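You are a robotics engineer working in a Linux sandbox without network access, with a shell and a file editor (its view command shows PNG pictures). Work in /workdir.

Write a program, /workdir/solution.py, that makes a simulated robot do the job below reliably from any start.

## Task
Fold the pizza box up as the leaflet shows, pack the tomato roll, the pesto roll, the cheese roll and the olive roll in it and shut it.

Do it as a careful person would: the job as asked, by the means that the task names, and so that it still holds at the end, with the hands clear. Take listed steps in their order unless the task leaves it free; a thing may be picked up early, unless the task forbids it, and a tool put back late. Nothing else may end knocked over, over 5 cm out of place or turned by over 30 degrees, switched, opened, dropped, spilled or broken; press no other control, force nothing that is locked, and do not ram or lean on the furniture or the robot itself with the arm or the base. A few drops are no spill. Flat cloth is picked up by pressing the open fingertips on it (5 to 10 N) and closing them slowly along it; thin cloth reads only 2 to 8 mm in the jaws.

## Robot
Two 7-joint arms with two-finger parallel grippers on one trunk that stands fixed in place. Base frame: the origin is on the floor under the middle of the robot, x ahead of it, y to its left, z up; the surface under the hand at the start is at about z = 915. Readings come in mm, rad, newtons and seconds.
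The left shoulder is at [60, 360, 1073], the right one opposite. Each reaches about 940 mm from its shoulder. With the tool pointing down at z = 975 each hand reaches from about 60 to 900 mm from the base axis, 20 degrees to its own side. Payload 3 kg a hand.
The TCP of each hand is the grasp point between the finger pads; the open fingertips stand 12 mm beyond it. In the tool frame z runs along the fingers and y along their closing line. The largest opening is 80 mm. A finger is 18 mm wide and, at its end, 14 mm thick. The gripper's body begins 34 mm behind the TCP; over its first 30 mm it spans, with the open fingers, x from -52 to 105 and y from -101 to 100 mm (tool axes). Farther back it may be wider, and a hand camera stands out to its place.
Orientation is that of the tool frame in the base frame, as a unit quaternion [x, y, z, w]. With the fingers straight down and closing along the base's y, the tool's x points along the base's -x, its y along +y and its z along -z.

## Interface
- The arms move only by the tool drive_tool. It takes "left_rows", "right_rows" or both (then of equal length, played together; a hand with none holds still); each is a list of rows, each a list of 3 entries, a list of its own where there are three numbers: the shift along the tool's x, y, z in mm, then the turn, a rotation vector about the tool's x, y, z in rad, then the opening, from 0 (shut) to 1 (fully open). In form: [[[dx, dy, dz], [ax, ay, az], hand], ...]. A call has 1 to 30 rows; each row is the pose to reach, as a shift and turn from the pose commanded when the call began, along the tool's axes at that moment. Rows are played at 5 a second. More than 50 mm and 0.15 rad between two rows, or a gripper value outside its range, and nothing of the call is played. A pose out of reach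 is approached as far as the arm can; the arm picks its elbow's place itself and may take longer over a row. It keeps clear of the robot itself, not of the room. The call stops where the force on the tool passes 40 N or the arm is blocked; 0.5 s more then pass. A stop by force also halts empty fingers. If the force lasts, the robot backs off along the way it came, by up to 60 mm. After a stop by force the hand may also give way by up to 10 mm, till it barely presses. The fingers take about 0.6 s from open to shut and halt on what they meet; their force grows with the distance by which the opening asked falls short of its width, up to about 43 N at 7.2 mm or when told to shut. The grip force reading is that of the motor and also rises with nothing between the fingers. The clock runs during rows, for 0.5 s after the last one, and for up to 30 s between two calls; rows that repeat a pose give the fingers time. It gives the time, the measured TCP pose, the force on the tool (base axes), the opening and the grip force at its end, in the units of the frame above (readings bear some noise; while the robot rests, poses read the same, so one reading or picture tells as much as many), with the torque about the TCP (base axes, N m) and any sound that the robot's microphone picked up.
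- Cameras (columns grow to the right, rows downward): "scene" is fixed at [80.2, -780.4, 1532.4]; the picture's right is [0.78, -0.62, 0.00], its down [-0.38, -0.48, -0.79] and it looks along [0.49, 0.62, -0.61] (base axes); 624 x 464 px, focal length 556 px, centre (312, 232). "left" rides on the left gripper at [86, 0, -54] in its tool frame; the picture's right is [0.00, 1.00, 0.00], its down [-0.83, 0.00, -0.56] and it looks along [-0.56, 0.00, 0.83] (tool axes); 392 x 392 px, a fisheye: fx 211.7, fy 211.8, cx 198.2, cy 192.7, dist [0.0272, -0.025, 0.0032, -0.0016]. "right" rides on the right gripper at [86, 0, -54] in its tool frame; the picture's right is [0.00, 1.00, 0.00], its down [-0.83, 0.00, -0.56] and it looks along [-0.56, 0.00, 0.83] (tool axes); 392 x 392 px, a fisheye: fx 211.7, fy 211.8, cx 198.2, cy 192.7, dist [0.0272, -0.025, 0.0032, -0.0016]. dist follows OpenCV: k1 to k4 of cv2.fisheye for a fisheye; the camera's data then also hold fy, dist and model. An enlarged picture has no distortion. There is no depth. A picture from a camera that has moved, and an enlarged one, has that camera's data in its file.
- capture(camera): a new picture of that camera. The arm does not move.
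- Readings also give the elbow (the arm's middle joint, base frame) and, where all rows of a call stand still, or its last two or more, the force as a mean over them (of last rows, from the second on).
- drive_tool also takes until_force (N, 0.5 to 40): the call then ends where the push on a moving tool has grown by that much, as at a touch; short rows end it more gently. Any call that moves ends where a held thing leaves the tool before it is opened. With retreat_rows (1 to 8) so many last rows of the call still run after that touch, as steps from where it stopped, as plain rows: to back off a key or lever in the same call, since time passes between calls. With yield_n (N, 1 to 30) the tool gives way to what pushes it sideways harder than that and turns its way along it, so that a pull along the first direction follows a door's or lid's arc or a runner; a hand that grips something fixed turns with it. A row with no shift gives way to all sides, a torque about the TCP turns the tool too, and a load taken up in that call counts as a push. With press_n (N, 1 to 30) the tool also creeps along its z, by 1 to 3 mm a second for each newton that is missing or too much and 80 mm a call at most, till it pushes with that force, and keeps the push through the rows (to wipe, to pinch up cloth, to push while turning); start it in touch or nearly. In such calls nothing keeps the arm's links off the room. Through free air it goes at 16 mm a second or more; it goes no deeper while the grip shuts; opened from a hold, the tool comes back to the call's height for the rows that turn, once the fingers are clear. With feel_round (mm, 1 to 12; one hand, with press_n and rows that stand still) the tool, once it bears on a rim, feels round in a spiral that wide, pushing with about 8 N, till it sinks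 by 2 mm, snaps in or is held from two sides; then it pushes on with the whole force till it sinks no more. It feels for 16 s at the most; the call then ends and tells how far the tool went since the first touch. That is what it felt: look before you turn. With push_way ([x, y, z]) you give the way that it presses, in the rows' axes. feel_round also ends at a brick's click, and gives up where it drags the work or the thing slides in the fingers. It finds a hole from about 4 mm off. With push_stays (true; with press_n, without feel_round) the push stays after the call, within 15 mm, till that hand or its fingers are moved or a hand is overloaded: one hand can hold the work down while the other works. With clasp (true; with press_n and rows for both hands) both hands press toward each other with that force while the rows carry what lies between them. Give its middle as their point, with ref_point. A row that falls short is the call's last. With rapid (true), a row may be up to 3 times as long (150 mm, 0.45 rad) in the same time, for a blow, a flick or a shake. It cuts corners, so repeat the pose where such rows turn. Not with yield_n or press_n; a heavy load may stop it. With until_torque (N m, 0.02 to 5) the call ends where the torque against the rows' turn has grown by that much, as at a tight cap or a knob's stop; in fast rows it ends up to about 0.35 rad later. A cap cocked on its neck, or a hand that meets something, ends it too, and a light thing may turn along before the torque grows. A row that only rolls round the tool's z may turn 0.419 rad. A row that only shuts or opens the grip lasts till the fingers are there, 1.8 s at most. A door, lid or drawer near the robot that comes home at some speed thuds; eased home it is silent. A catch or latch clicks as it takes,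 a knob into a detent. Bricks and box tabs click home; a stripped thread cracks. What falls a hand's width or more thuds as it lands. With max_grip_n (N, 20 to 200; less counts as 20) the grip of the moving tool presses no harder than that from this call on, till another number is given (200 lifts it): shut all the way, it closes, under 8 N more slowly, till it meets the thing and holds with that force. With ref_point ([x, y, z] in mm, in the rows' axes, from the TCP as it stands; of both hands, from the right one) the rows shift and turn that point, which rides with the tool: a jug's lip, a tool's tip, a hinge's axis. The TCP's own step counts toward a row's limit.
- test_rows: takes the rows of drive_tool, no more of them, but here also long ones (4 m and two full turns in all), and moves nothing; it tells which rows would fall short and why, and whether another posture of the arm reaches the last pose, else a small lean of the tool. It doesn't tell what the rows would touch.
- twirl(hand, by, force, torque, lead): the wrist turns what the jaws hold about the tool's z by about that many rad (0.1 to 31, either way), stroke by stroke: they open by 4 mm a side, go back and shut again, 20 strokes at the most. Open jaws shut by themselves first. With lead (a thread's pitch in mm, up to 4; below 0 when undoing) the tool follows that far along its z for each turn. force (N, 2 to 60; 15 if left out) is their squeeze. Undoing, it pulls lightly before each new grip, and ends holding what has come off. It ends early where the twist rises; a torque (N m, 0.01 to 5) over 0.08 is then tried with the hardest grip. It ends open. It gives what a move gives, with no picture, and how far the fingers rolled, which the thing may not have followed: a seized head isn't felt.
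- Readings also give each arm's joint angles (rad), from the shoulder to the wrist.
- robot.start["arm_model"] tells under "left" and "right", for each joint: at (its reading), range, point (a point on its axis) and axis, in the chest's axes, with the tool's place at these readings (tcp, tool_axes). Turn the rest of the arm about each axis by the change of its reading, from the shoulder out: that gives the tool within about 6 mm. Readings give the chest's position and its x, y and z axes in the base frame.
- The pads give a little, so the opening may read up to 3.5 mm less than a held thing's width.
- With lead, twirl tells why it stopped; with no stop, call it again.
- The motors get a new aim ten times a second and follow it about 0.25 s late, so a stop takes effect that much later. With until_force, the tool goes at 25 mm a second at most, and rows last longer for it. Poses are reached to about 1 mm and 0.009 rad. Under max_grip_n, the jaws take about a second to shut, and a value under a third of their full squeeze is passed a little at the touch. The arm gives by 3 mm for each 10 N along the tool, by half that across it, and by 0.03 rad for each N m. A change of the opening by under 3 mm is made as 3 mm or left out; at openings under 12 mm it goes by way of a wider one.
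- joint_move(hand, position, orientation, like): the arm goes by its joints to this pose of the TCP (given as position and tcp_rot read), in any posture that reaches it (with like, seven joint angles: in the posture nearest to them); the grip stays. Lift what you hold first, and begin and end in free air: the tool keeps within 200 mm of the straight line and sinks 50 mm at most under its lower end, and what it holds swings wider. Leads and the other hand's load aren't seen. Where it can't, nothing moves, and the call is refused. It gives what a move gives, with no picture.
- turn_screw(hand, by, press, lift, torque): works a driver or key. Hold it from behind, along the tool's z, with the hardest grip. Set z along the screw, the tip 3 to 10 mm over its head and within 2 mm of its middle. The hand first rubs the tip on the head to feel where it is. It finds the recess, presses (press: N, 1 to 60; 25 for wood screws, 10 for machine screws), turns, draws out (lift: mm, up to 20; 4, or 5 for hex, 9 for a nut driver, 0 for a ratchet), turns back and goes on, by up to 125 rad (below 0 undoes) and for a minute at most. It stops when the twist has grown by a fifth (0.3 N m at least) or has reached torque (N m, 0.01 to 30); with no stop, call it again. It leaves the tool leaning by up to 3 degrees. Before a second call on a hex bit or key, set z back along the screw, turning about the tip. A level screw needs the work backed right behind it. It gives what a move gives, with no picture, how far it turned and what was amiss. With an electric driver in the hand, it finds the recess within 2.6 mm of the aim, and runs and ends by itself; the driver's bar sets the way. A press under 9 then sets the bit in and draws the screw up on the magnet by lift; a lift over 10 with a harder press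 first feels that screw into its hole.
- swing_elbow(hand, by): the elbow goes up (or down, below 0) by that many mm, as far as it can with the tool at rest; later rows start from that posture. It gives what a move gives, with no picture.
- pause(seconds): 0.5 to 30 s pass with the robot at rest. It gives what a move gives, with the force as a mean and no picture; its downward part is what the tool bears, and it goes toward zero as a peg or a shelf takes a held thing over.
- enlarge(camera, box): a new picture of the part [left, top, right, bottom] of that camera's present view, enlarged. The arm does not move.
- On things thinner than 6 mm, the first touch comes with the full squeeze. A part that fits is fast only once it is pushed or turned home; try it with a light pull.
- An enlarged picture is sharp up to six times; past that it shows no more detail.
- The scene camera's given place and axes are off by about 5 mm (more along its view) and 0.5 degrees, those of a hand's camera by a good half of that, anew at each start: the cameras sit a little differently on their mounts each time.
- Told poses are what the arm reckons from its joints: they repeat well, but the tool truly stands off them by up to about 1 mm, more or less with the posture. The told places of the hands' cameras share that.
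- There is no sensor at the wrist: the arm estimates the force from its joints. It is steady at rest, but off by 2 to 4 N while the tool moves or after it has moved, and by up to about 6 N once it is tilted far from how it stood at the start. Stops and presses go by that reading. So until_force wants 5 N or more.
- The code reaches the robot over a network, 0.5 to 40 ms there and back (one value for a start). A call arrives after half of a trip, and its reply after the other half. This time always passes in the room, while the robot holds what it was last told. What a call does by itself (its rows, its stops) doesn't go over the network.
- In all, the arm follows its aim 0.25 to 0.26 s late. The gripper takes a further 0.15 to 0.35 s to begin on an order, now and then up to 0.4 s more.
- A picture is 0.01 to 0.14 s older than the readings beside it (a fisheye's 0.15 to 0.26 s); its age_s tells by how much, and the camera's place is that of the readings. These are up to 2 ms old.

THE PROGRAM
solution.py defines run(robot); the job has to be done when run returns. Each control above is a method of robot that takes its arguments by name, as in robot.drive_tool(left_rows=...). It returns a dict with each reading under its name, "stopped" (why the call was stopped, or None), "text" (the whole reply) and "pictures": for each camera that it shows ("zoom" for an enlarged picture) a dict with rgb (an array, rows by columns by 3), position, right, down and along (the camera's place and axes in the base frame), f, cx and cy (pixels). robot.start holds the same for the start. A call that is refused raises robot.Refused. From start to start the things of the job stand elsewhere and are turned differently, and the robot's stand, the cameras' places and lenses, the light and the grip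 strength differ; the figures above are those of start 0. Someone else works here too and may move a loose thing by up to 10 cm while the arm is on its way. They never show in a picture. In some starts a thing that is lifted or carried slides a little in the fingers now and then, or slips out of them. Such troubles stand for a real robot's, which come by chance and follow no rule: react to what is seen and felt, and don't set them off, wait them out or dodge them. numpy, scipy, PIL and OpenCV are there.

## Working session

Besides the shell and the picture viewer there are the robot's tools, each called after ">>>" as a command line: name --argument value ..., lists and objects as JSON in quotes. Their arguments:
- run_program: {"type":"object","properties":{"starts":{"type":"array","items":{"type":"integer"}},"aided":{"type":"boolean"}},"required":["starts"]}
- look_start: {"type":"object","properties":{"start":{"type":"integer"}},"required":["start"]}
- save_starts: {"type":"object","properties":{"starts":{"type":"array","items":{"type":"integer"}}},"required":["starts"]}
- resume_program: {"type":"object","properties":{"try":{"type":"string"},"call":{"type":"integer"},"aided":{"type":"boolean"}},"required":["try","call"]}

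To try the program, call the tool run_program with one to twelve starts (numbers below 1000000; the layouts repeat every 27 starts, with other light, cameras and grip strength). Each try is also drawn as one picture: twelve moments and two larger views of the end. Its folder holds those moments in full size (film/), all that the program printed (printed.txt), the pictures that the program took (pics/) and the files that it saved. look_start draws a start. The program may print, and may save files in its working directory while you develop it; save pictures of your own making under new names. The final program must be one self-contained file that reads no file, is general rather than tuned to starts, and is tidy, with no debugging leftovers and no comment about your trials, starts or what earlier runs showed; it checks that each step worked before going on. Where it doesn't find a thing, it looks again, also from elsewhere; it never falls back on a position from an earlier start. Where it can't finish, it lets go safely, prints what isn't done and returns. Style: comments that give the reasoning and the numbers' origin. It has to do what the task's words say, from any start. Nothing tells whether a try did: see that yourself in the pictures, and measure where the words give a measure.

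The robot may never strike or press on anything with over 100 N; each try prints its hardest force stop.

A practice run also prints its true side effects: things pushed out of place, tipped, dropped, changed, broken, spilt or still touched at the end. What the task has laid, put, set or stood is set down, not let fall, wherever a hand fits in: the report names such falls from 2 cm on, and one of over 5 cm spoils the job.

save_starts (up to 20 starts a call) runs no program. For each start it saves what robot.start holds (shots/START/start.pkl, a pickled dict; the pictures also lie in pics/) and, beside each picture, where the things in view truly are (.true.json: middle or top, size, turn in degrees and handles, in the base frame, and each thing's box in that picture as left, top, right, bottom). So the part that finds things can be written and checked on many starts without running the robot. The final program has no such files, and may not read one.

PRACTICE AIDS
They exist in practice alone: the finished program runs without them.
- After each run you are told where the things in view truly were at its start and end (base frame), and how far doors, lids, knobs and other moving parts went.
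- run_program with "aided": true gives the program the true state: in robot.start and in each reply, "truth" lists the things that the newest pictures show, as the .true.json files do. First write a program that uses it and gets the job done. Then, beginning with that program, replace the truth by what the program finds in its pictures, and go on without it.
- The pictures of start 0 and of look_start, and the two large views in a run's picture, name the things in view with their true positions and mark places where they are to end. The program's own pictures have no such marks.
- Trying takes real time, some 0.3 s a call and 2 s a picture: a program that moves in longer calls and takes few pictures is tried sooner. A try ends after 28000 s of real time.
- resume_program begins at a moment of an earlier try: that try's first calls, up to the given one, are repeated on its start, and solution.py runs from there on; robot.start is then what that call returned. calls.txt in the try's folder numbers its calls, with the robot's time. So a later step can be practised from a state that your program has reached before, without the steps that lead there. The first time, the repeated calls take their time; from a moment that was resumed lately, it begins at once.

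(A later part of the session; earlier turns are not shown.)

View /workdir/runs/070_start1/film.png

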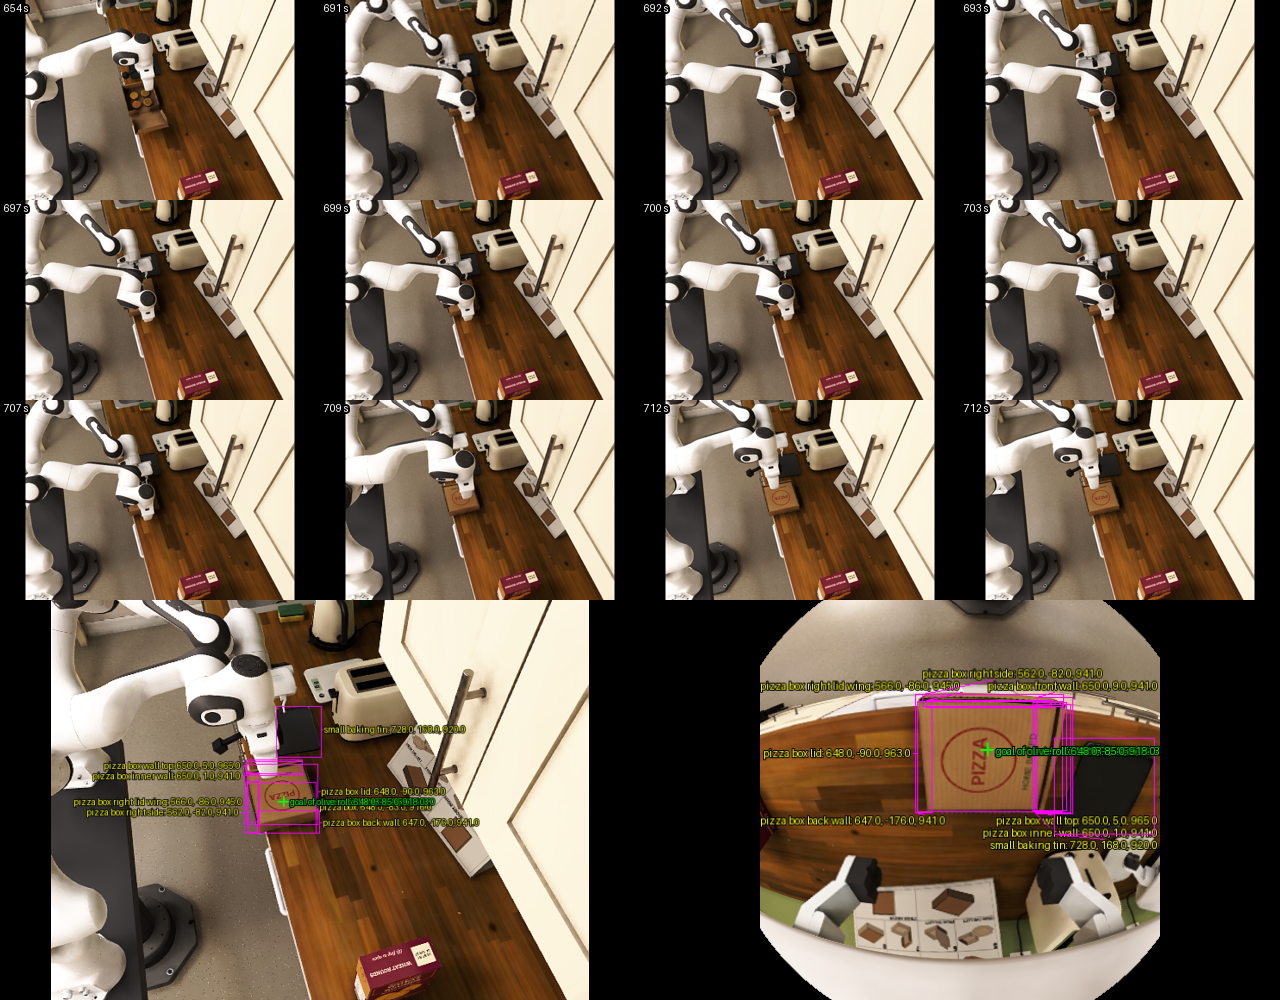

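>>> run_program --starts '[3,4,11,2]' --aided true

```text
start 3: the program ran to its end; ended at 723 s after 385 calls; force stops 0; side effects: none; picture: runs/071_start3/film.png
truly, at the start (base frame, mm): pizza box middle [621.0, -218.0, 916.0], turned -170.0 degrees; tomato roll middle [484.0, 189.0, 929.0], turned 70.0 degrees; pizza box inside top [621.0, -220.0, 918.0], turned -170.0 degrees; pesto roll middle [455.0, 110.0, 929.0], turned 140.0 degrees; cheese roll middle [563.0, 160.0, 929.0], turned -150.0 degrees; olive roll middle [534.0, 81.0, 929.0], turned -80.0 degrees; small baking tin middle [509.0, 135.0, 920.0], turned 70.0 degrees; pizza box right side middle [512.0, -238.0, 916.0], turned to 0.0 degrees (shut 90.0, open 0.0); pizza box right front ear middle [491.0, -122.0, 916.0], turned to -0.0 degrees (shut 90.0, open 0.0); kitchen scale tare button middle [676.0, 227.0, 934.0], slid to -0.0 (shut 0.0, open 2.0); pizza box right back ear middle [533.0, -351.0, 916.0], turned to 0.0 degrees (shut 90.0, open 0.0); toaster browning dial middle [677.0, 60.0, 953.0], turned to 100.0 degrees (shut 0.0, open 250.0); pizza box front wall middle [600.0, -104.0, 916.0], turned to -0.0 degrees (shut 90.0, open 0.0); pizza box back wall middle [641.0, -332.0, 916.0], turned to -0.0 degrees (shut 90.0, open 0.0); pizza box wall top middle [596.0, -78.0, 916.0], turned to -0.0 degrees (shut 90.0, open 0.0); toaster lever middle [786.0, 90.0, 1041.0], slid to -0.0 (shut 0.0, open 76.0)
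truly, at the end (base frame, mm): pizza box middle [476.0, -202.0, 916.0], turned 180.0 degrees; tomato roll middle [509.0, -235.0, 928.0], turned 115.0 degrees; pizza box inside top [476.0, -203.0, 918.0], turned 180.0 degrees; cheese roll middle [509.0, -168.0, 928.0], turned 164.0 degrees; olive roll middle [445.0, -166.0, 928.0], turned -35.0 degrees; pizza box wall top middle [476.0, -113.0, 965.0], turned to 87.4 degrees (shut 90.0, open 0.0); pizza box front wall middle [476.0, -110.0, 941.0], turned to 89.4 degrees (shut 90.0, open 0.0); pizza box inner wall middle [476.0, -117.0, 941.0], turned to 91.8 degrees (shut 90.0, open 0.0); pizza box lid middle [476.0, -209.0, 963.0], turned to 93.4 degrees (shut 90.0, open 0.0); pizza box right lid wing middle [394.0, -206.0, 944.0], turned to 90.9 degrees (shut 90.0, open 0.0); pizza box right side middle [389.0, -201.0, 941.0], turned to 89.3 degrees (shut 90.0, open 0.0); pizza box back wall middle [476.0, -294.0, 941.0], turned to 87.4 degrees (shut 90.0, open 0.0); pizza box left side middle [563.0, -202.0, 941.0], turned to 89.4 degrees (shut 90.0, open 0.0); small baking tin middle [509.0, 135.0, 920.0], turned 70.0 degrees; pizza box left back ear middle [536.0, -290.0, 941.0], turned to 89.5 degrees (shut 90.0, open 0.0); toaster browning dial middle [677.0, 60.0, 953.0], turned to 100.0 degrees (shut 0.0, open 250.0)
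truly, parts that move: pizza box right side turns from 90 (shut) to 0 (open) degrees: 0 at the start, -0.4 to 97.9 on the way, 89.3 at the end; pizza box right front ear turns from 90 (shut) to 0 (open) degrees: -0 at the start, -0 to 123.1 on the way, 89.6 at the end; kitchen scale tare button slides from 0 (shut) to 2 (open) mm: -0 at the start, -0 to -0 on the way, -0 at the end; pizza box right back ear turns from 90 (shut) to 0 (open) degrees: 0 at the start, 0 to 150.3 on the way, 89.6 at the end; toaster browning dial turns from 0 (shut) to 250 (open) degrees: 100 at the start, 100 to 100 on the way, 100 at the end; pizza box front wall turns from 90 (shut) to 0 (open) degrees: -0 at the start, -0 to 90.6 on the way, 89.4 at the end; pizza box back wall turns from 90 (shut) to 0 (open) degrees: -0 at the start, -5.4 to 90.5 on the way, 87.4 at the end; pizza box wall top turns from 90 (shut) to 0 (open) degrees: -0 at the start, -0.1 to 98 on the way, 87.4 at the end
The box is folded, packed and shut.

start 4: the program ran to its end; ended at 693 s after 357 calls; force stops 0; side effects: none; picture: runs/071_start4/film.png
truly, at the start (base frame, mm): pizza box middle [625.0, -111.0, 916.0], turned -178.0 degrees; tomato roll middle [627.0, 179.0, 929.0], turned -91.0 degrees; pizza box inside top [625.0, -113.0, 918.0], turned -178.0 degrees; pesto roll middle [628.0, 263.0, 929.0], turned -21.0 degrees; cheese roll middle [543.0, 180.0, 929.0], turned 49.0 degrees; olive roll middle [544.0, 264.0, 929.0], turned 119.0 degrees; toaster lever middle [836.0, 190.0, 1041.0], slid to -0.0 (shut 0.0, open 76.0); kitchen scale tare button middle [726.0, 327.0, 934.0], slid to -0.0 (shut 0.0, open 2.0); pizza box right side middle [514.0, -114.0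, 916.0], turned to 0.0 degrees (shut 90.0, open 0.0); small baking tin middle [585.0, 222.0, 920.0], turned -91.0 degrees; toaster browning dial middle [727.0, 160.0, 953.0], turned to 100.0 degrees (shut 0.0, open 250.0); pizza box right front ear middle [510.0, 3.0, 916.0], turned to -0.0 degrees (shut 90.0, open 0.0); pizza box right back ear middle [518.0, -230.0, 916.0], turned to 0.0 degrees (shut 90.0, open 0.0); toaster middle [867.0, 190.0, 1010.0], turned -90.0 degrees; pizza box front wall middle [621.0, 5.0, 916.0], turned to -0.0 degrees (shut 90.0, open 0.0); kitchen scale middle [810.0, 385.0, 924.0], turned -88.0 degrees
truly, at the end (base frame, mm): pizza box middle [535.0, -109.0, 916.0], turned -179.0 degrees; tomato roll middle [569.0, -144.0, 928.0], turned -48.0 degrees; pizza box inside top [535.0, -111.0, 918.0], turned -179.0 degrees; cheese roll middle [567.0, -78.0, 928.0], turned 3.0 degrees; olive roll middle [502.0, -77.0, 928.0], turned 163.0 degrees; pizza box wall top middle [533.0, -21.0, 965.0], turned to 87.2 degrees (shut 90.0, open 0.0); pizza box front wall middle [533.0, -17.0, 941.0], turned to 89.4 degrees (shut 90.0, open 0.0); pizza box inner wall middle [533.0, -24.0, 941.0], turned to 92.0 degrees (shut 90.0, open 0.0); pizza box lid middle [535.0, -116.0, 963.0], turned to 93.4 degrees (shut 90.0, open 0.0); pizza box right lid wing middle [453.0, -115.0, 944.0], turned to 90.4 degrees (shut 90.0, open 0.0); pizza box right side middle [448.0, -111.0, 941.0], turned to 89.3 degrees (shut 90.0, open 0.0); pizza box back wall middle [537.0, -202.0, 941.0], turned to 87.4 degrees (shut 90.0, open 0.0); pizza box left side middle [621.0, -107.0, 941.0], turned to 89.4 degrees (shut 90.0, open 0.0); small baking tin middle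 [585.0, 222.0, 920.0], turned -91.0 degrees; toaster browning dial middle [727.0, 160.0, 953.0], turned to 100.0 degrees (shut 0.0, open 250.0); toaster cancel button middle [730.0, 220.0, 953.0], slid to -0.0 (shut 0.0, open 2.0)
truly, parts that move: toaster lever slides from 0 (shut) to 76 (open) mm: -0 at the start, -0 to -0 on the way, -0 at the end; kitchen scale tare button slides from 0 (shut) to 2 (open) mm: -0 at the start, -0 to -0 on the way, -0 at the end; pizza box right side turns from 90 (shut) to 0 (open) degrees: 0 at the start, 0 to 97.5 on the way, 89.3 at the end; toaster browning dial turns from 0 (shut) to 250 (open) degrees: 100 at the start, 100 to 100 on the way, 100 at the end; pizza box right front ear turns from 90 (shut) to 0 (open) degrees: -0 at the start, -0 to 124.6 on the way, 89.6 at the end; pizza box right back ear turns from 90 (shut) to 0 (open) degrees: 0 at the start, 0 to 149.6 on the way, 89.6 at the end; pizza box front wall turns from 90 (shut) to 0 (open) degrees: -0 at the start, -0 to 90.6 on the way, 89.4 at the end; pizza box wall top turns from 90 (shut) to 0 (open) degrees: -0 at the start, -0 to 98.3 on the way, 87.2 at the end
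The box is folded, packed and shut.

start 11: the program ran to its end; ended at 543 s after 301 calls; force stops 4, the hardest at 43 N; side effects: none; picture: runs/071_start11/film.png
truly, at the start (base frame, mm): pizza box middle [604.0, -180.0, 916.0], turned -166.0 degrees; tomato roll middle [585.0, 199.0, 929.0], turned -109.0 degrees; pizza box inside top [605.0, -182.0, 918.0], turned -166.0 degrees; pesto roll middle [613.0, 279.0, 929.0], turned -39.0 degrees; cheese roll middle [506.0, 227.0, 929.0], turned 31.0 degrees; olive roll middle [533.0, 306.0, 929.0], turned 101.0 degrees; pizza box right side middle [497.0, -207.0, 916.0], turned to 0.0 degrees (shut 90.0, open 0.0); pizza box front wall middle [577.0, -68.0, 916.0], turned to -0.0 degrees (shut 90.0, open 0.0); pizza box wall top middle [571.0, -41.0, 916.0], turned to -0.0 degrees (shut 90.0, open 0.0); pizza box right front ear middle [469.0, -92.0, 916.0], turned to -0.0 degrees (shut 90.0, open 0.0); small baking tin middle [559.0, 253.0, 920.0], turned -109.0 degrees; pizza box back wall middle [632.0, -293.0, 916.0], turned to -0.0 degrees (shut 90.0, open 0.0); pizza box left side middle [712.0, -154.0, 916.0], turned to 0.0 degrees (shut 90.0, open 0.0); pizza box inner wall middle [564.0, -15.0, 916.0], turned to 0.0 degrees (shut 90.0, open 0.0); pizza box right back ear middle [524.0, -318.0, 916.0], turned to 0.0 degrees (shut 90.0, open 0.0); pizza box left front ear middle [684.0, -40.0, 916.0], turned to -0.0 degrees (shut 90.0, open 0.0)
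truly, at the end (base frame, mm): pizza box middle [538.0, -170.0, 917.0], turned 180.0 degrees; tomato roll middle [585.0, 199.0, 929.0], turned -109.0 degrees; pizza box inside top [538.0, -171.0, 918.0], turned 180.0 degrees; pesto roll middle [613.0, 279.0, 929.0], turned -39.0 degrees; cheese roll middle [506.0, 227.0, 929.0], turned 31.0 degrees; olive roll middle [533.0, 306.0, 929.0], turned 101.0 degrees; cracker box flap middle [608.0, -610.0, 1125.0], turned to -0.0 degrees (shut 0.0, open 190.0); cracker box middle [608.0, -615.0, 1020.0], turned 180.0 degrees; sugar box flap middle [573.0, -785.0, 1085.0], turned to -0.0 degrees (shut 0.0, open 190.0); pizza box lid flap middle [538.0, -502.0, 917.0], turned to 0.0 degrees (shut 90.0, open 0.0); small baking tin middle [559.0, 253.0, 920.0], turned -109.0 degrees; sugar box middle [572.0, -789.0, 1000.0], turned 172.0 degrees; pizza box right lid wing middle [438.0, -399.0, 917.0], turned to 0.0 degrees (shut 90.0, open 0.0); pizza box lid middle [538.0, -396.0, 916.0], turned to 0.1 degrees (shut 90.0, open 0.0); pizza box left lid wing middle [639.0, -399.0, 921.0], turned to 14.3 degrees (shut 90.0, open 0.0); kitchen scale tare button middle [726.0, 327.0, 934.0], slid to -0.0 (shut 0.0, open 2.0)
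truly, parts that move: pizza box right side turns from 90 (shut) to 0 (open) degrees: 0 at the start, -0.8 to 96.3 on the way, 58.7 at the end; pizza box front wall turns from 90 (shut) to 0 (open) degrees: -0 at the start, -0 to 90.6 on the way, 43.8 at the end; pizza box wall top turns from 90 (shut) to 0 (open) degrees: -0 at the start, -0 to 98.3 on the way, 46.6 at the end; pizza box right front ear turns from 90 (shut) to 0 (open) degrees: -0 at the start, -0 to 128.5 on the way, 87.2 at the end; pizza box back wall turns from 90 (shut) to 0 (open) degrees: -0 at the start, -2.6 to 6.6 on the way, -0.1 at the end; pizza box left side turns from 90 (shut) to 0 (open) degrees: 0 at the start, 0 to 136.2 on the way, 78 at the end; pizza box inner wall turns from 90 (shut) to 0 (open) degrees: 0 at the start, 0 to 108.9 on the way, 54.5 at the end; pizza box right back ear turns from 90 (shut) to 0 (open) degrees: 0 at the start, 0 to 120.5 on the way, 66.4 at the end
draw the blank to the counter's edge: stopped in row 12 (right hand): the force on the tool passed its limit at 40 N (the readings are from after the stop); the commanded
roll the front wall over: the front wall's tabs haven't clicked home
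roll the front wall over: stopped in row 2 (left hand): the force on the tool passed its limit at 43 N (the readings are from after the stop); the commanded pose is now t
roll the front wall over: stopped in row 2 (left hand): the force on the tool passed its limit at 42 N (the readings are from after the stop); the commanded pose is now t
roll the front wall over: stopped in row 2 (left hand): the force on the tool passed its limit at 42 N (the readings are from after the stop); the commanded pose is now t
Gave up, as it has failed 4 times.  Not done: roll the front wall over; square the near back ear; square the far back ear; raise the back wall; fold in the far wing; fold

start 2: the program ran to its end; ended at 737 s after 394 calls; force stops 0; side effects: none; picture: runs/071_start2/film.png
truly, at the start (base frame, mm): pizza box middle [720.0, -190.0, 916.0], turned 178.0 degrees; tomato roll middle [769.0, 129.0, 929.0], turned -89.0 degrees; pizza box inside top [720.0, -191.0, 918.0], turned 178.0 degrees; pesto roll middle [767.0, 213.0, 929.0], turned -19.0 degrees; cheese roll middle [685.0, 127.0, 929.0], turned 51.0 degrees; olive roll middle [683.0, 211.0, 929.0], turned 121.0 degrees; pizza box right side middle [609.0, -185.0, 916.0], turned to 0.0 degrees (shut 90.0, open 0.0); pizza box right front ear middle [614.0, -68.0, 916.0], turned to -0.0 degrees (shut 90.0, open 0.0); pizza box right back ear middle [605.0, -300.0, 916.0], turned to 0.0 degrees (shut 90.0, open 0.0); pizza box front wall middle [725.0, -74.0, 916.0], turned to -0.0 degrees (shut 90.0, open 0.0); pizza box wall top middle [726.0, -47.0, 916.0], turned to -0.0 degrees (shut 90.0, open 0.0); pizza box inner wall middle [727.0, -20.0, 916.0], turned to 0.0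 degrees (shut 90.0, open 0.0); pizza box back wall middle [715.0, -305.0, 916.0], turned to -0.0 degrees (shut 90.0, open 0.0); small baking tin middle [726.0, 170.0, 920.0], turned -89.0 degrees; pizza box left side middle [831.0, -194.0, 916.0], turned to 0.0 degrees (shut 90.0, open 0.0); pizza box right lid wing middle [610.0, -415.0, 916.0], turned to 0.0 degrees (shut 90.0, open 0.0)
truly, at the end (base frame, mm): pizza box middle [648.0, -89.0, 916.0], turned 179.0 degrees; pizza box inside top [648.0, -91.0, 918.0], turned 179.0 degrees; pesto roll middle [682.0, -60.0, 928.0], turned -63.0 degrees; olive roll middle [681.0, -125.0, 928.0], turned 163.0 degrees; pizza box wall top middle [650.0, -1.0, 965.0], turned to 86.2 degrees (shut 90.0, open 0.0); pizza box front wall middle [650.0, 2.0, 941.0], turned to 89.4 degrees (shut 90.0, open 0.0); pizza box inner wall middle [650.0, -5.0, 941.0], turned to 92.9 degrees (shut 90.0, open 0.0); pizza box lid middle [648.0, -96.0, 963.0], turned to 93.6 degrees (shut 90.0, open 0.0); small baking tin middle [726.0, 170.0, 920.0], turned -89.0 degrees; pizza box right lid wing middle [565.0, -92.0, 944.0], turned to 89.1 degrees (shut 90.0, open 0.0); pizza box right side middle [561.0, -88.0, 941.0], turned to 89.4 degrees (shut 90.0, open 0.0); pizza box back wall middle [646.0, -182.0, 941.0], turned to 87.4 degrees (shut 90.0, open 0.0); pizza box left side middle [735.0, -91.0, 941.0], turned to 89.4 degrees (shut 90.0, open 0.0); toaster browning dial middle [877.0, 160.0, 953.0], turned to 100.0 degrees (shut 0.0, open 250.0); toaster cancel button middle [880.0, 220.0, 953.0], slid to -0.0 (shut 0.0, open 2.0); toaster lever middle [986.0, 190.0, 1041.0], slid to -0.0 (shut 0.0, open 76.0)
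truly, parts that move: pizza box right side turns from 90 (shut) to 0 (open) degrees: 0 at the start, 0 to 98.5 on the way, 89.4 at the end; pizza box right front ear turns from 90 (shut) to 0 (open) degrees: -0 at the start, -0 to 127.6 on the way, 89.6 at the end; pizza box right back ear turns from 90 (shut) to 0 (open) degrees: 0 at the start, 0 to 150.6 on the way, 89.6 at the end; pizza box front wall turns from 90 (shut) to 0 (open) degrees: -0 at the start, -0.5 to 90.6 on the way, 89.4 at the end; pizza box wall top turns from 90 (shut) to 0 (open) degrees: -0 at the start, -0 to 97.7 on the way, 86.2 at the end; pizza box inner wall turns from 90 (shut) to 0 (open) degrees: 0 at the start, 0 to 107.9 on the way, 92.9 at the end; pizza box back wall turns from 90 (shut) to 0 (open) degrees: -0 at the start, -2.7 to 90.5 on the way, 87.4 at the end; pizza box left side turns from 90 (shut) to 0 (open) degrees: 0 at the start, 0 to 136.8 on the way, 89.4 at the end
pack the olive roll: the fingers don't close on the roll
The box is folded, packed and shut.
```

```bash
cd /workdir; L=runs/071_start11/log.txt; grep -n -B8 -A6 "STOP stopped in row 12" $L | cut -c1-220; echo; awk '/== start the front wall/,/passed its limit at 43/' $L | cut -c1-215 | head -90
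```

```text
16-    m13 drag_blank:951 t20 R [-22.1  25.6   3.9] e [ 0.2  0.2 -0.1] F [ 2.  -1.3 -1.5] w 80.0 g 0.0  
17-    m14 drag_blank:952 t21 R [-22.3  25.5   3.6] e [-0.   0.1 -0.4] F [ 6.7 -0.7 10. ] w 80.0 g 0.0  
18-    m15 drag_blank:953 t24 R [86.2 -1.3  3.6] e [-3.1  0.2 -0.4] F [-2.9  0.6  8.5] w 80.0 g 0.1  
19-    m16 drag_blank:954 t25 R [90.  -1.9 48. ] e [ 0.7 -0.3 -6. ] F [-0.7 -0.2 -2.6] w 80.0 g 0.0  
20-    m17 look:865 t27 R [-16.1 120.3 198. ] e [-0.1  0.3 -6. ] F [ 1.1 -0.5 -1.1] w 80.0 g 0.0  
21-  #18 fit ok [ 542.3 -183.7  195.1] share 1.00 doubt 0.4 true-est u 1.8 v -2.2 yaw -0.1 tilt 0 | 
22-    m19 square_blank:964 t31 R [153.3 -78.2  11.1] e [ 0.3 -0.2  0.4] F [ 1.8 -1.5 -0.6] w 66.0 g 0.1  
23-    m20 square_blank:965 t33 R [152.7 -78.2   0.8] e [-0.3 -0.2  0.1] F [ 1.6 -0.9 -2.3] w 66.0 g 0.0  
24:    m21 square_blank:966 t36 R [101.2 -93.8   0.4] e [45.9 10.4 -0.3] F [ 2.5 -0.9 -0.6] w 66.0 g 0.4 STOP stopped in row 12 (right hand): the force on the tool passed its limit at 40 N (the readings are from after th
25-!! draw the blank to the counter's edge: stopped in row 12 (right hand): the force on the tool passed its limit at 40 N (the readings are from after the stop); the commanded pose is now the measured one
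26-    m22 withdraw:1564 t37 R [101.3 -93.8   0.4] e [ 0.1 -0.   0. ] F [ 2.  -1.  -1.1] w 80.0 g 0.1  
27-    m23 withdraw:1564 t38 R [100.3 -94.2  50.7] e [-0.6 -0.   0.3] F [ 0.3 -1.  -1.5] w 80.0 g 0.0  
28-    m24 withdraw:1564 t40 R [101.5 -92.9 214.9] e [ 0.6  1.2 -0.1] F [ 2.1 -2.  -2.1] w 80.0 g 0.0  
29-    m25 rest:861 t43 R [ 70.2 401.8 262. ] e [ 0.2  1.8 -2. ] F [ 1.3 -0.7 -1.1] w 80.0 g 0.1  
30-    m26 withdraw:1564 t45 L [ -78.8 -520.4  283.8] e [-0.1  0.1  0. ] F [-1.5 -1.1 -1. ] w 80.0 g 0.1  

== start the front wall call 132 t 262
    m133 start_front_wall:1177 t264 L [  58.3 -405.7  233.9] e [ 1.3 -0.2 -0.1] F [-0.3  0.9 -0.5] w 79.7 g 0.1  
    m134 let_go:1015 t267 R [90.1 58.3 28.4] e [0.3 0.4 0.3] F [ 2.3 -0.2 -2.4] w 55.5 g 0.1  
    m135 let_go:1016 t268 R [99.1 83.2 81.4] e [-0.2  0.  -0.3] F [ 1.4 -1.3 -2.3] w 55.5 g 0.0  
    m136 hold_near_side:1064 t269 R [101.1 -39.9  83.8] e [ 0.1 -0.2 -0.2] F [ 2.   0.2 -0.8] w 65.7 g 0.1  
    m137 hold_near_side:1065 t270 R [ 90.6 -44.8  20.2] e [-0.   0.2  0.1] F [ 1.1  0.5 -0.8] w 65.7 g 0.0  
    m138 hold_near_side:1066 t272 R [ 90.6 -44.8  20.1] e [-0.   0.2 -0. ] F [ 0.9  0.3 -0.9] w 13.9 g 0.8  
    m139 grasp:1001 t274 R [ 89.2 -45.4  23.4] e [-1.5 -0.4  3.2] F [-0.1 -0.4  3.7] w 6.5 g 11.4  
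    m140 grasp:1005 t276 R [ 89.  -45.3  24.5] e [-1.7 -0.3  4.3] F [ 2.7 -0.9 -1.3] w 16.1 g 0.2  
    m141 grasp:1001 t278 R [ 86.9 -46.   29. ] e [-3.8 -1.   8.9] F [-1.7  0.2  6.3] w 2.8 g 22.6  
    m142 hold_near_side:1068 t279 R [ 90.2 -45.3  29.6] e [-0.5 -0.3  1.4] F [0.5 0.7 1.3] w 2.8 g 22.0  
    m143 start_front_wall:1183 t284 R [ 90.3 -86.8  59.4] e [-0.4 -0.2  3.5] F [0.1 0.2 4.4] w 2.8 g 22.1  
    m144 start_front_wall:1184 t287 R [ 90.6 -45.6  29.5] e [-0.1 -0.6  1.4] F [ 1.  -3.6  2.3] w 2.8 g 22.3  
    m145 let_go:1015 t289 R [ 90.8 -45.1  28.4] e [ 0.1 -0.1  0.3] F [ 0.5 -2.2 -0.9] w 56.4 g 0.0  
    m146 let_go:1016 t290 R [100.5 -39.5  86.8] e [-0.6  0.3 -0.2] F [ 0.  -0.5 -3.2] w 56.4 g 0.1  
    m147 hold_near_side:1064 t291 R [100.4  83.   77.8] e [ 0.3 -0.4 -0.9] F [ 1.3 -0.1 -1.3] w 66.3 g 0.1  
    m148 hold_near_side:1065 t292 R [90.4 57.9 19.5] e [-0.3 -0.1 -0.6] F [ 2.  -0.3 -2.2] w 66.3 g 0.0  
    m149 hold_near_side:1066 t295 R [90.  58.2 20.3] e [-0.6  0.2  0.2] F [0.4 0.2 0.5] w 13.6 g 2.5  
    m150 grasp:1001 t301 R [89.4 58.1 22.4] e [-1.3  0.1  2.3] F [ 0.3 -0.3  6. ] w 7.4 g 8.9  
    m151 grasp:1005 t303 R [89.4 58.1 22.9] e [-1.3  0.1  2.8] F [ 2.3 -0.1 -1.6] w 17.4 g 0.8  
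    m152 grasp:1001 t305 R [89.3 58.1 24. ] e [-1.4  0.1  3.8] F [ 1.2 -0.7  0.6] w 2.8 g 22.2  
    m153 hold_near_side:1068 t306 R [90.7 57.9 27.3] e [-0.  -0.1 -0.8] F [ 0.2  0.2 -1.8] w 2.8 g 21.5  
    m154 look:865 t308 L [ -24.3 -126.9  163.8] e [ 0.1  0.1 -0.2] F [-1.1  0.9 -1.3] w 79.7 g 0.0  
  #155 fit ok [ 530.5 -167.4  178.5] share 0.75 doubt 0.4 front:23/21.6 true-est u -1.5 v -0.5 yaw 0.5 tilt 1 | front=22 Fbe=67 Ffe=72 Nbe=66 Nfe=71 Nside=78 top=1
== roll the front wall over call 155 t 308
  at [ 530.5 -167.4  178.5] depth 92.0
    m156 roll_over:1205 t311 L [  30.3 -241.4   31.7] e [ 0.3 -0.4  0.4] F [-0.7  0.8  0.5] w 49.6 g 0.2  
    m157 roll_over:1206 t313 L [  29.9 -161.6   90.1] e [-0.1 -0.4  1.1] F [-1.8 -1.7  0.8] w 49.3 g 0.1  
    m158 set_near_side:1156 t314 R [84.2 63.4 28.4] e [-0.2  0.3  0.3] F [ 2.3  2.4 -2.4] w 2.8 g 22.1  
    m159 roll_over:1208 t316 L [  30.4 -134.    93.1] e [ 0.4 -1.   0.1] F [-1.3 -1.4  1.6] w 49.3 g 0.0  
    m160 roll_over:1209 t319 L [ 29.9 -80.1  57.3] e [-0.1 -0.5  1.4] F [-2.6 -4.7  3.6] w 48.7 g 0.0  
    m161 roll_over:1218 t321 L [ 29.9 -76.4  54.2] e [-0.1 -0.4  1.9] F [-0.7 -1.9  4.1] w 44.3 g 0.0  
    m162 roll_over:1218 t322 L [ 29.8 -75.2  49.4] e [-0.2 -0.2  1.7] F [-0.8 -0.9  4.5] w 44.3 g 0.0  
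    m163 roll_over:1218 t323 L [ 30.2 -73.9  44.8] e [0.2 0.4 1.8] F [-0.3 -0.9  4.3] w 41.2 g 0.0  
    m164 roll_over:1218 t324 L [ 29.8 -73.3  40.3] e [-0.2  0.7  2. ] F [0.5 0.  5.7] w 41.2 g 0.0  
    m165 roll_over:1218 t325 L [ 30.  -73.8  36. ] e [0.  0.1 3.1] F [-1.2 -0.6  6. ] w 39.7 g 3.7  
    m166 roll_over:1218 t326 L [ 29.5 -73.7  30.7] e [-0.5  0.6  3.7] F [-0.4 -1.5  6.4] w 38.8 g 1.6  
    m167 roll_over:1218 t327 L [ 29.8 -74.8  23.9] e [-0.2  0.2  2.9] F [-0.4 -2.   6.2] w 36.6 g 1.9  
    m168 roll_over:1218 t328 L [ 29.7 -76.   17.7] e [-0.3  0.4  2.5] F [-2.4 -2.   6.3] w 33.8 g 2.6  
    m169 roll_over:1218 t329 L [ 30.  -77.8  11.9] e [0.  0.3 2.4] F [-0.9  0.5  1. ] w 30.1 g 3.1 STOP stopped in row 2 (left hand): the held thing left the tool; the commanded pose is now the measured one 
    m170 roll_over:1218 t330 L [ 29.9 -81.1  11.3] e [-0.1  0.9  1.8] F [1.  2.  4.2] w 25.1 g 9.0  
    m171 roll_over:1218 t332 L [ 30.2 -82.8  11.9] e [0.2 1.2 2.4] F [1.1 2.8 5.3] w 23.2 g 13.7  
    m172 seat_tabs:1226 t334 L [ 30.4 -84.9  12.4] e [0.4 3.6 2.9] F [0.8 7.4 5.6] w 21.1 g 17.9  
    m173 seat_tabs:1229 t336 L [ 30.3 -83.9  13.9] e [0.3 4.6 4.4] F [-1.1  2.8  0. ] w 24.8 g 0.6  
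    m174 seat_tabs:1226 t339 L [ 30.  -84.7  14.6] e [-0.   3.8  5.1] F [-0.8 -2.4  1.3] w 15.2 g 22.0  
    m175 seat_tabs:1229 t340 L [ 30.2 -84.3  13.9] e [0.2 4.2 4.4] F [-1.6 -2.   0.1] w 18.3 g 2.9  
    m176 seat_tabs:1226 t343 L [ 29.5 -86.2  14.3] e [-0.5  2.3  4.8] F [-1.5 -5.9  0.9] w 9.9 g 21.7  
    m177 seat_tabs:1229 t344 L [ 30.5 -85.2  13.5] e [0.5 3.3 4. ] F [-0.  -3.2  0.8] w 14.6 g 1.2  
    m178 seat_tabs:1231 t347 L [ 29.9 -84.1   6.7] e [-0.1  4.4 -2.8] F [ 5.2 -8.1 20.5] w 15.2 g 2.7  
    m179 seat_tabs:1226 t349 L [ 29.6 -86.2   6.8] e [-0.4  2.3 -2.7] F [  2.8 -10.8  21.5] w 10.8 g 21.8  
    m180 seat_tabs:1229 t351 L [ 29.4 -84.3   6.8] e [-0.6  4.2 -2.7] F [ 3.4 -6.3 21.6] w 14.6 g 0.1  
    m181 seat_tabs:1231 t354 L [ 29.2 -84.3   6.8] e [-0.8  4.2 -2.7] F [ 3.1 -6.3 19.7] w 14.6 g 0.0  
!! roll the front wall over: the front wall's tabs haven't clicked home
    m182 withdraw:1564 t356 L [ 29.8 -84.2   7.5] e [-0.2  4.3 -2. ] F [-0.8  0.9  0.8] w 31.3 g 0.3  
    m183 withdraw:1564 t357 L [ 29.6 -84.8  46.5] e [ -0.4   3.7 -13. ] F [-0.9  0.6 -0.2] w 31.0 g 0.1  
    m184 withdraw:1564 t359 L [ 30.5 -84.6 202.2] e [  0.5   3.9 -12.8] F [-0.9  0.2 -1.4] w 31.0 g 0.1  
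    m185 rest:861 t362 L [  70.9 -496.3  251.6] e [  0.9   3.7 -12.4] F [-1.6  1.6 -0.7] w 80.0 g 0.1  
    m186 let_go:1015 t364 R [84.2 63.3 28. ] e [-0.2 -0.3 -0. ] F [ 0.3 -0.4 -0.5] w 33.8 g 0.5  
    m187 let_go:1016 t364 R [84.4 89.5 82. ] e [ 0.2  0.2 -0.2] F [ 2.9 -1.  -1.3] w 33.8 g 0.1  
    m188 withdraw:1564 t366 R [84.5 89.6 81.9] e [ 0.3  0.3 -0.3] F [ 3.  -1.  -1.2] w 49.9 g 0.0  
    m189 withdraw:1564 t367 R [ 84.  111.  127.5] e [-0.1  0.2  0. ] F [ 0.8 -0.1 -2.4] w 49.9 g 0.0  
    m190 withdraw:1564 t368 R [ 84.2 110.9 215.3] e [0.1 0.1 0.3] F [ 2.2 -0.3 -1.6] w 49.9 g 0.1  
    m191 rest:861 t371 R [ 71.4 399.6 264. ] e [ 1.4 -0.4  0. ] F [ 1.3 -0.1 -0.7] w 79.7 g 0.1  
    m192 look:865 t374 L [ -23.7 -123.2  150.8] e [  0.7   3.8 -13.2] F [-1.5  0.6 -0.5] w 80.0 g 0.0  
  #193 fit ok [ 524.9 -167.7  178.9] share 0.63 doubt 1.3 front:48/46.8 top:33/45.9 inner:45/53.8 true-est u -15.1 v -1.0 yaw 0.1 tilt 0 | front=47 inner=54 Fbe=67 Ffe=76 Fside=78 Nfe=88 Nside=60 top=46
    m194 look:865 t378 L [ -25.2 -127.   164.2] e [-0.7 -0.   0.2] F [-0.6  0.6 -1.2] w 80.0 g 0.1  
  #195 fit ok [ 518.6 -168.   179.5] share 0.68 doubt 0.5 true-est u -21.4 v -1.2 yaw -0.5 tilt 0 | front=47 inner=54 Fbe=67 Ffe=76 Fside=78 Nfe=88 Nside=60 top=46
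    m196 hold_near_side:1064 t381 R [101.   82.4  78.6] e [ 0.9 -1.  -0.1] F [ 1.7 -0.9 -2.1] w 65.7 g 0.1  
    m197 hold_near_side:1065 t382 R [90.6 58.1 20.2] e [-0.   0.1  0. ] F [ 1.8  0.7 -1.5] w 65.7 g 0.2  
    m198 hold_near_side:1066 t385 R [90.2 58.  20.6] e [-0.4  0.   0.4] F [ 1.1  0.3 -1.5] w 14.9 g 2.1  
    m199 grasp:1001 t386 R [88.5 58.1 23.6] e [-2.2  0.1  3.5] F [-2.  -0.5  5.7] w 4.7 g 13.4  
    m200 hold_near_side:1068 t388 R [90.1 58.2 28. ] e [-0.5  0.2 -0.1] F [ 2.  -0.5 -1.4] w 2.8 g 21.9  
    m201 slide:1099 t388 R [90.7 58.1 28.5] e [-0.   0.1  0.4] F [ 1.4  0.7 -2. ] w 2.8 g 22.0  
    m202 look:865 t390 L [ -25.2 -127.1  164. ] e [-0.7 -0.1  0. ] F [ 0.1  1.5 -1.1] w 80.0 g 0.1  
  #203 fit ok [ 527.4 -170.2  180.2] share 0.82 doubt 0.4 true-est u -0.6 v -1.2 yaw -0.2 tilt 1 | front=46 inner=53 Fbe=67 Ffe=75 Nbe=66 Nfe=76 Nside=78 top=45
  at [ 527.4 -170.2  180.2] depth 89.0
    m204 roll_over:1205 t392 L [  29.4 -216.2   67. ] e [-0.6 -0.   0.9] F [-0.5 -0.5 -0.6] w 49.9 g 0.0  
    m205 roll_over:1206 t394 L [  29.7 -160.6   89.1] e [-0.3  0.7  0.1] F [-1.5 -0.1 -1.1] w 49.9 g 0.0  
    m206 set_near_side:1156 t395 R [85.5 57.8 28.3] e [ 0.3 -0.6 -0. ] F [ 2.4 -0.2  0. ] w 2.8 g 22.3  
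    m207 roll_over:1208 t396 L [  29.7 -133.2   93.1] e [-0.3 -0.2  0.1] F [-1.6 -0.1 -0.3] w 49.9 g 0.0  
    m208 roll_over:1209 t400 L [ 29.7 -79.8  56.9] e [-0.3 -0.2  1. ] F [-0.1  0.1  2.2] w 50.2 g 0.3  
    m209 roll_over:1218 t400 L [ 29.6 -76.2  56.2] e [-0.4 -0.2  3.9] F [ 0.9 -1.3  8.7] w 44.6 g 1.2  
    m210 roll_over:1218 t401 L [ 29.4 -74.7  55.6] e [-0.6  0.4  7.9] F [ 1.9 -2.7 15.1] w 45.0 g 1.5  
    m211 roll_over:1218 t403 L [ 29.6 -73.9  50.2] e [-0.4  0.4  7.2] F [ 1.2 -1.4 13.6] w 42.2 g 0.7  
    m212 roll_over:1218 t404 L [ 29.4 -73.3  49.8] e [-0.6  0.7 11.5] F [ 2.3 -2.5 20.7] w 40.0 g 1.5  
    m213 roll_over:1218 t405 L [ 29.4 -73.   49.6] e [-0.6  0.9 16.7] F [ 4.9 -3.5 31.4] w 40.3 g 2.2  
    m214 roll_over:1218 t406 L [ 28.4 -72.2  50.4] e [-1.6  2.1 23.4] F [ 0.6 -0.7  5.7] w 39.4 g 0.3 STOP stopped in row 2 (left hand): the force on the tool passed its limit at 43 N (the readings are from after th
```

```bash
cd /workdir; for d in runs/059_start6 runs/059_start7 runs/064_start1 runs/064_start8 runs/071_start2 runs/071_start3 runs/071_start4; do echo $d; grep -B3 -m6 "seat_tabs" $d/log.txt | grep -v "^--" | cut -c5-150; grep -A1 "== roll the front" -B1 $d/log.txt | head -1 | cut -c1-170; done; echo; grep -h "drag_blank:952\|drag_blank.*F.* 10\.[0-9 ]\]" runs/071_*/log.txt | awk '{print $7}' | tr '\n' ' '
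```

```text
runs/059_start6
m157 roll_over:1220 t304 L [ 30.2 -76.7  11.5] e [0.2 1.4 2. ] F [1.6 1.3 3.8] w 31.4 g 1.9 STOP stopped in row 2 (left hand): the held thing left
m158 roll_over:1220 t306 L [ 29.9 -80.6  11.5] e [-0.1  1.4  2. ] F [0.4 2.4 3.6] w 24.9 g 5.4  
m159 roll_over:1220 t307 L [ 30.3 -82.8  11.7] e [0.3 1.2 2.2] F [0.6 3.9 7.1] w 23.0 g 12.6  
m160 seat_tabs:1228 t309 L [ 30.3 -85.5  13.1] e [0.3 3.  3.6] F [2.2 3.7 6.6] w 17.4 g 21.4  
m161 seat_tabs:1231 t312 L [ 29.6 -85.   14.6] e [-0.4  3.5  5.1] F [-0.6 -0.1  0.9] w 21.3 g 0.1  
m162 seat_tabs:1228 t315 L [ 29.4 -86.5  14.2] e [-0.6  2.   4.7] F [-0.5 -3.5 -0.2] w 9.0 g 26.4  
m163 seat_tabs:1231 t316 L [ 30.4 -85.5  14. ] e [0.4 3.  4.5] F [ 0.2 -3.5 -0.6] w 12.6 g 1.5  
M164 seat_tabs:1233 t318 L [ 29.5 -85.    5.2] e [-0.5  3.5 -4.3] F [ 1.6 -5.3 19.3] w 13.4 g 3.3  ['heard: click, click']
m165 seat_tabs:1235 t320 L [ 30.4 -85.5  66.6] e [  0.4   3.  -13.4] F [-0.1  1.1 -1.3] w 31.4 g 0.0  
  #140 fit ok [ 533.2 -208.   178.1] share 0.66 doubt 0.5 front:24/22.4 true-est u 0.2 v 0.0 yaw -0.1 tilt 1 | front=22 inner=1 Fbe=71 Ffe=70 Nbe=69 Nfe=67 Nside=78 top=1
runs/059_start7
m144 roll_over:1220 t282 L [ 30.6 -76.8  10.5] e [0.6 1.3 1. ] F [-0.9  0.5  2.9] w 30.7 g 1.0  
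m145 roll_over:1220 t284 L [ 30.4 -81.   10.1] e [0.4 1.  0.6] F [-0.2  2.   2.2] w 24.5 g 6.8  
m146 roll_over:1220 t285 L [ 30.3 -82.1  11.2] e [0.3 1.9 1.7] F [-0.6  1.8  3.7] w 21.3 g 15.5  
m147 seat_tabs:1228 t288 L [ 30.4 -87.3  11.8] e [0.4 1.2 2.3] F [-1.2  1.   5.8] w 9.0 g 36.9  
m148 seat_tabs:1231 t290 L [ 30.6 -86.2  12.9] e [0.6 2.3 3.4] F [-0.4  1.9  0.4] w 13.8 g 6.5  
m149 seat_tabs:1233 t293 L [ 29.2 -85.4   7. ] e [-0.8  3.1 -2.5] F [ 2.5  1.3 20.3] w 14.1 g 7.7  
m150 seat_tabs:1228 t296 L [ 29.1 -86.2   7.1] e [-0.9  2.3 -2.4] F [ 4.7 -2.1 20.1] w 12.3 g 30.1  
m151 seat_tabs:1231 t298 L [ 29.1 -86.1   8. ] e [-0.9  2.4 -1.5] F [ 0.  -0.3  0.8] w 15.4 g 0.0  
m152 seat_tabs:1228 t301 L [ 28.8 -86.5   7.9] e [-1.2  2.  -1.6] F [-0.1 -3.   2.3] w 9.0 g 36.9  
  #130 fit ok [633.5 -88.2 177.9] share 0.78 doubt 0.5 front:25/22.7 true-est u -0.5 v -0.2 yaw 0.1 tilt 1 | front=23 inner=1 Fbe=70 Ffe=69 Nbe=70 Nfe=66 Nside=78 top=1
runs/064_start1
m154 roll_over:1220 t303 L [ 29.7 -78.6  14. ] e [-0.3 -0.5  4.5] F [-1.  -2.6  5.5] w 29.6 g 2.6  
m155 roll_over:1220 t305 L [ 29.7 -81.6  12. ] e [-0.3  0.4  2.5] F [-0.4 -3.5  5.9] w 24.4 g 6.2  
m156 roll_over:1220 t306 L [ 29.5 -83.2  12.6] e [-0.5  0.8  3.1] F [-0.8 -3.3  4.3] w 21.6 g 16.0  
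m157 seat_tabs:1228 t308 L [ 29.6 -88.6  13.7] e [-0.4 -0.1  4.2] F [ 1.6 -3.4  6.6] w 9.1 g 31.0  
m158 seat_tabs:1231 t310 L [ 29.7 -89.1  13.9] e [-0.3 -0.6  4.4] F [ 0.8 -0.4  0.7] w 13.0 g 0.0  
M159 seat_tabs:1233 t313 L [ 28.8 -87.2   5. ] e [-1.2  1.3 -4.5] F [ 3.1 -2.1 19.4] w 13.0 g 0.1  ['heard: click, click']
m160 seat_tabs:1235 t315 L [ 29.9 -89.1  62.9] e [ -0.1  -0.6 -17.1] F [-0.7 -0.5  0.2] w 32.0 g 0.1  
  #137 fit ok [ 678.3 -236.6  182.3] share 0.79 doubt 0.5 front:25/23.3 true-est u 1.3 v 0.4 yaw -0.3 tilt 1 | front=23 inner=1 Fbe=68 Ffe=71 Nbe=68 Nfe=69 Nside=79 top=1
runs/064_start8
m168 roll_over:1220 t318 L [ 30.8 -77.4  10.6] e [0.8 0.7 1.1] F [1.8 3.3 0.9] w 31.7 g 1.4  
m169 roll_over:1220 t319 L [ 31.  -81.   10.1] e [1.  1.  0.6] F [1.7 5.3 0.8] w 24.4 g 9.7  
m170 roll_over:1220 t321 L [ 30.4 -82.9  11. ] e [0.4 1.1 1.5] F [-0.   3.9  3.4] w 19.5 g 5.3  
m171 seat_tabs:1228 t323 L [ 30.1 -87.3  11.7] e [0.1 1.2 2.2] F [0.9 3.  2.9] w 9.2 g 32.6  
m172 seat_tabs:1231 t325 L [ 30.3 -87.   12.1] e [0.3 1.5 2.6] F [ 0.4  0.9 -0.1] w 12.9 g 0.1  
M173 seat_tabs:1233 t328 L [ 30.2 -85.3   3.8] e [ 0.2  3.2 -5.7] F [ 4.2 -0.4 20. ] w 12.9 g 0.1  ['heard: click, click']
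m174 seat_tabs:1235 t330 L [ 30.  -87.2  62. ] e [  0.    1.3 -18. ] F [ 1.4  1.  -1.1] w 32.0 g 0.0  
  #151 fit ok [ 669.8 -297.5  178.6] share 0.54 doubt 1.0 front:27/23.8 true-est u -0.3 v 2.5 yaw -0.6 tilt 1 | front=24 inner=1 Fbe=70 Fside=72 Nbe=70 Nfe=67 Nside=78
runs/071_start2
m136 roll_over:1218 t276 L [ 30.4 -77.6  11.4] e [0.4 0.5 1.9] F [ 0.5 -0.9  4.7] w 31.0 g 2.8  
m137 roll_over:1218 t278 L [ 29.9 -81.5  10.5] e [-0.1  0.5  1. ] F [0.2 1.  3.4] w 24.1 g 13.2  
m138 roll_over:1218 t279 L [ 29.8 -83.3  11. ] e [-0.2  0.7  1.5] F [1.6 2.2 4.4] w 22.1 g 15.6  
m139 seat_tabs:1226 t282 L [ 30.1 -88.8  11.9] e [ 0.1 -0.3  2.4] F [2.  0.7 6. ] w 8.9 g 39.1  
m140 seat_tabs:1229 t283 L [ 30.4 -89.   12. ] e [ 0.4 -0.5  2.5] F [1.3 0.9 1.1] w 11.9 g 0.1  
M141 seat_tabs:1231 t286 L [ 29.2 -87.    4.8] e [-0.8  1.5 -4.7] F [ 5.1 -2.6 20.9] w 11.9 g 0.1  ['heard: click, click']
m142 seat_tabs:1233 t288 L [ 29.8 -89.   63.9] e [ -0.2  -0.5 -16.1] F [ 1.3 -0.2  2.2] w 32.0 g 0.1  
  #122 fit ok [ 666.4 -187.1  178.7] share 0.78 doubt 0.5 front:26/24.4 true-est u -0.5 v -0.1 yaw 0.3 tilt 1 | front=24 inner=1 Fbe=65 Ffe=71 Nbe=67 Nfe=70 Nside=79 top=
runs/071_start3
m158 roll_over:1218 t302 L [ 30.9 -76.5  10.9] e [0.9 1.6 1.4] F [-0.9  2.6  4.8] w 30.8 g 1.0  
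m159 roll_over:1218 t304 L [ 30.6 -80.3  11.1] e [0.6 1.7 1.6] F [1.4 3.8 2.2] w 24.9 g 5.8  
m160 roll_over:1218 t305 L [ 31.  -81.4  11.7] e [1.  2.6 2.2] F [1.3 5.6 5. ] w 22.7 g 15.4  
m161 seat_tabs:1226 t307 L [ 30.1 -87.1  12.4] e [0.1 1.4 2.9] F [-1.   4.1  5. ] w 9.0 g 26.9  
m162 seat_tabs:1229 t310 L [ 30.4 -86.7  12.9] e [0.4 1.8 3.4] F [ 1.   2.7 -1. ] w 12.1 g 0.2  
M163 seat_tabs:1231 t312 L [ 29.6 -85.3   4.5] e [-0.4  3.2 -5. ] F [ 3.7 -0.4 19.8] w 12.1 g 0.1  ['heard: click, click']
m164 seat_tabs:1233 t314 L [ 30.4 -86.9  64.7] e [  0.4   1.6 -15.3] F [-0.2  1.2 -2.2] w 32.1 g 0.0  
  #141 fit ok [ 529.4 -209.4  179.6] share 0.67 doubt 0.6 front:23/21.4 true-est u 0.4 v 1.6 yaw -0.6 tilt 1 | front=21 inner=1 Fbe=68 Ffe=70 Nbe=70 Nfe=68 Nside=78 top=1
runs/071_start4
m136 roll_over:1218 t274 L [ 29.7 -78.   10.7] e [-0.3  0.1  1.2] F [-0.7 -1.5 -1. ] w 31.2 g 1.9 STOP stopped in row 2 (left hand): the held thin
m137 roll_over:1218 t275 L [ 29.7 -81.6  10.3] e [-0.3  0.4  0.8] F [-0.1 -0.8  1.4] w 25.2 g 8.4  
m138 roll_over:1218 t276 L [ 29.9 -83.3  10.8] e [-0.1  0.7  1.3] F [2.7 1.1 0.3] w 23.4 g 15.2  
m139 seat_tabs:1226 t279 L [ 29.1 -89.5  11.8] e [-0.9 -1.   2.3] F [ 1.7 -2.1  6.6] w 9.0 g 28.0  
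m140 seat_tabs:1229 t281 L [ 29.2 -89.6  12. ] e [-0.8 -1.1  2.5] F [ 0.5  0.5 -1.3] w 12.0 g 0.2  
m141 seat_tabs:1231 t284 L [ 28.4 -88.5   7.3] e [-1.6  0.  -2.2] F [ 2.9 -4.7 20. ] w 12.0 g 0.0  
m142 seat_tabs:1226 t286 L [ 28.4 -89.3   7. ] e [-1.6 -0.8 -2.5] F [ 2.8 -2.2 21. ] w 9.0 g 27.6  
m143 seat_tabs:1229 t288 L [ 28.4 -89.4   7.2] e [-1.6 -0.9 -2.3] F [-1.1  0.5 -2. ] w 12.0 g 0.0  
M144 seat_tabs:1231 t291 L [ 28.1 -87.8   5.3] e [-1.9  0.7 -4.2] F [ 4.9 -2.6 18.3] w 12.3 g 0.2  ['heard: click, click']
  #122 fit ok [ 535.8 -106.6  182.2] share 0.75 doubt 0.4 front:25/23.2 true-est u 1.7 v -1.6 yaw -0.2 tilt 0 | front=23 inner=1 Fbe=68 Ffe=73 Nbe=67 Nfe=69 Nside=80 top=

3.6] 3.5] 3.7] 3.6] 3.6] 3.5] 3.5] 3.2] 3.4] 3.3] 2.9] 2.9] 2.9] 
```

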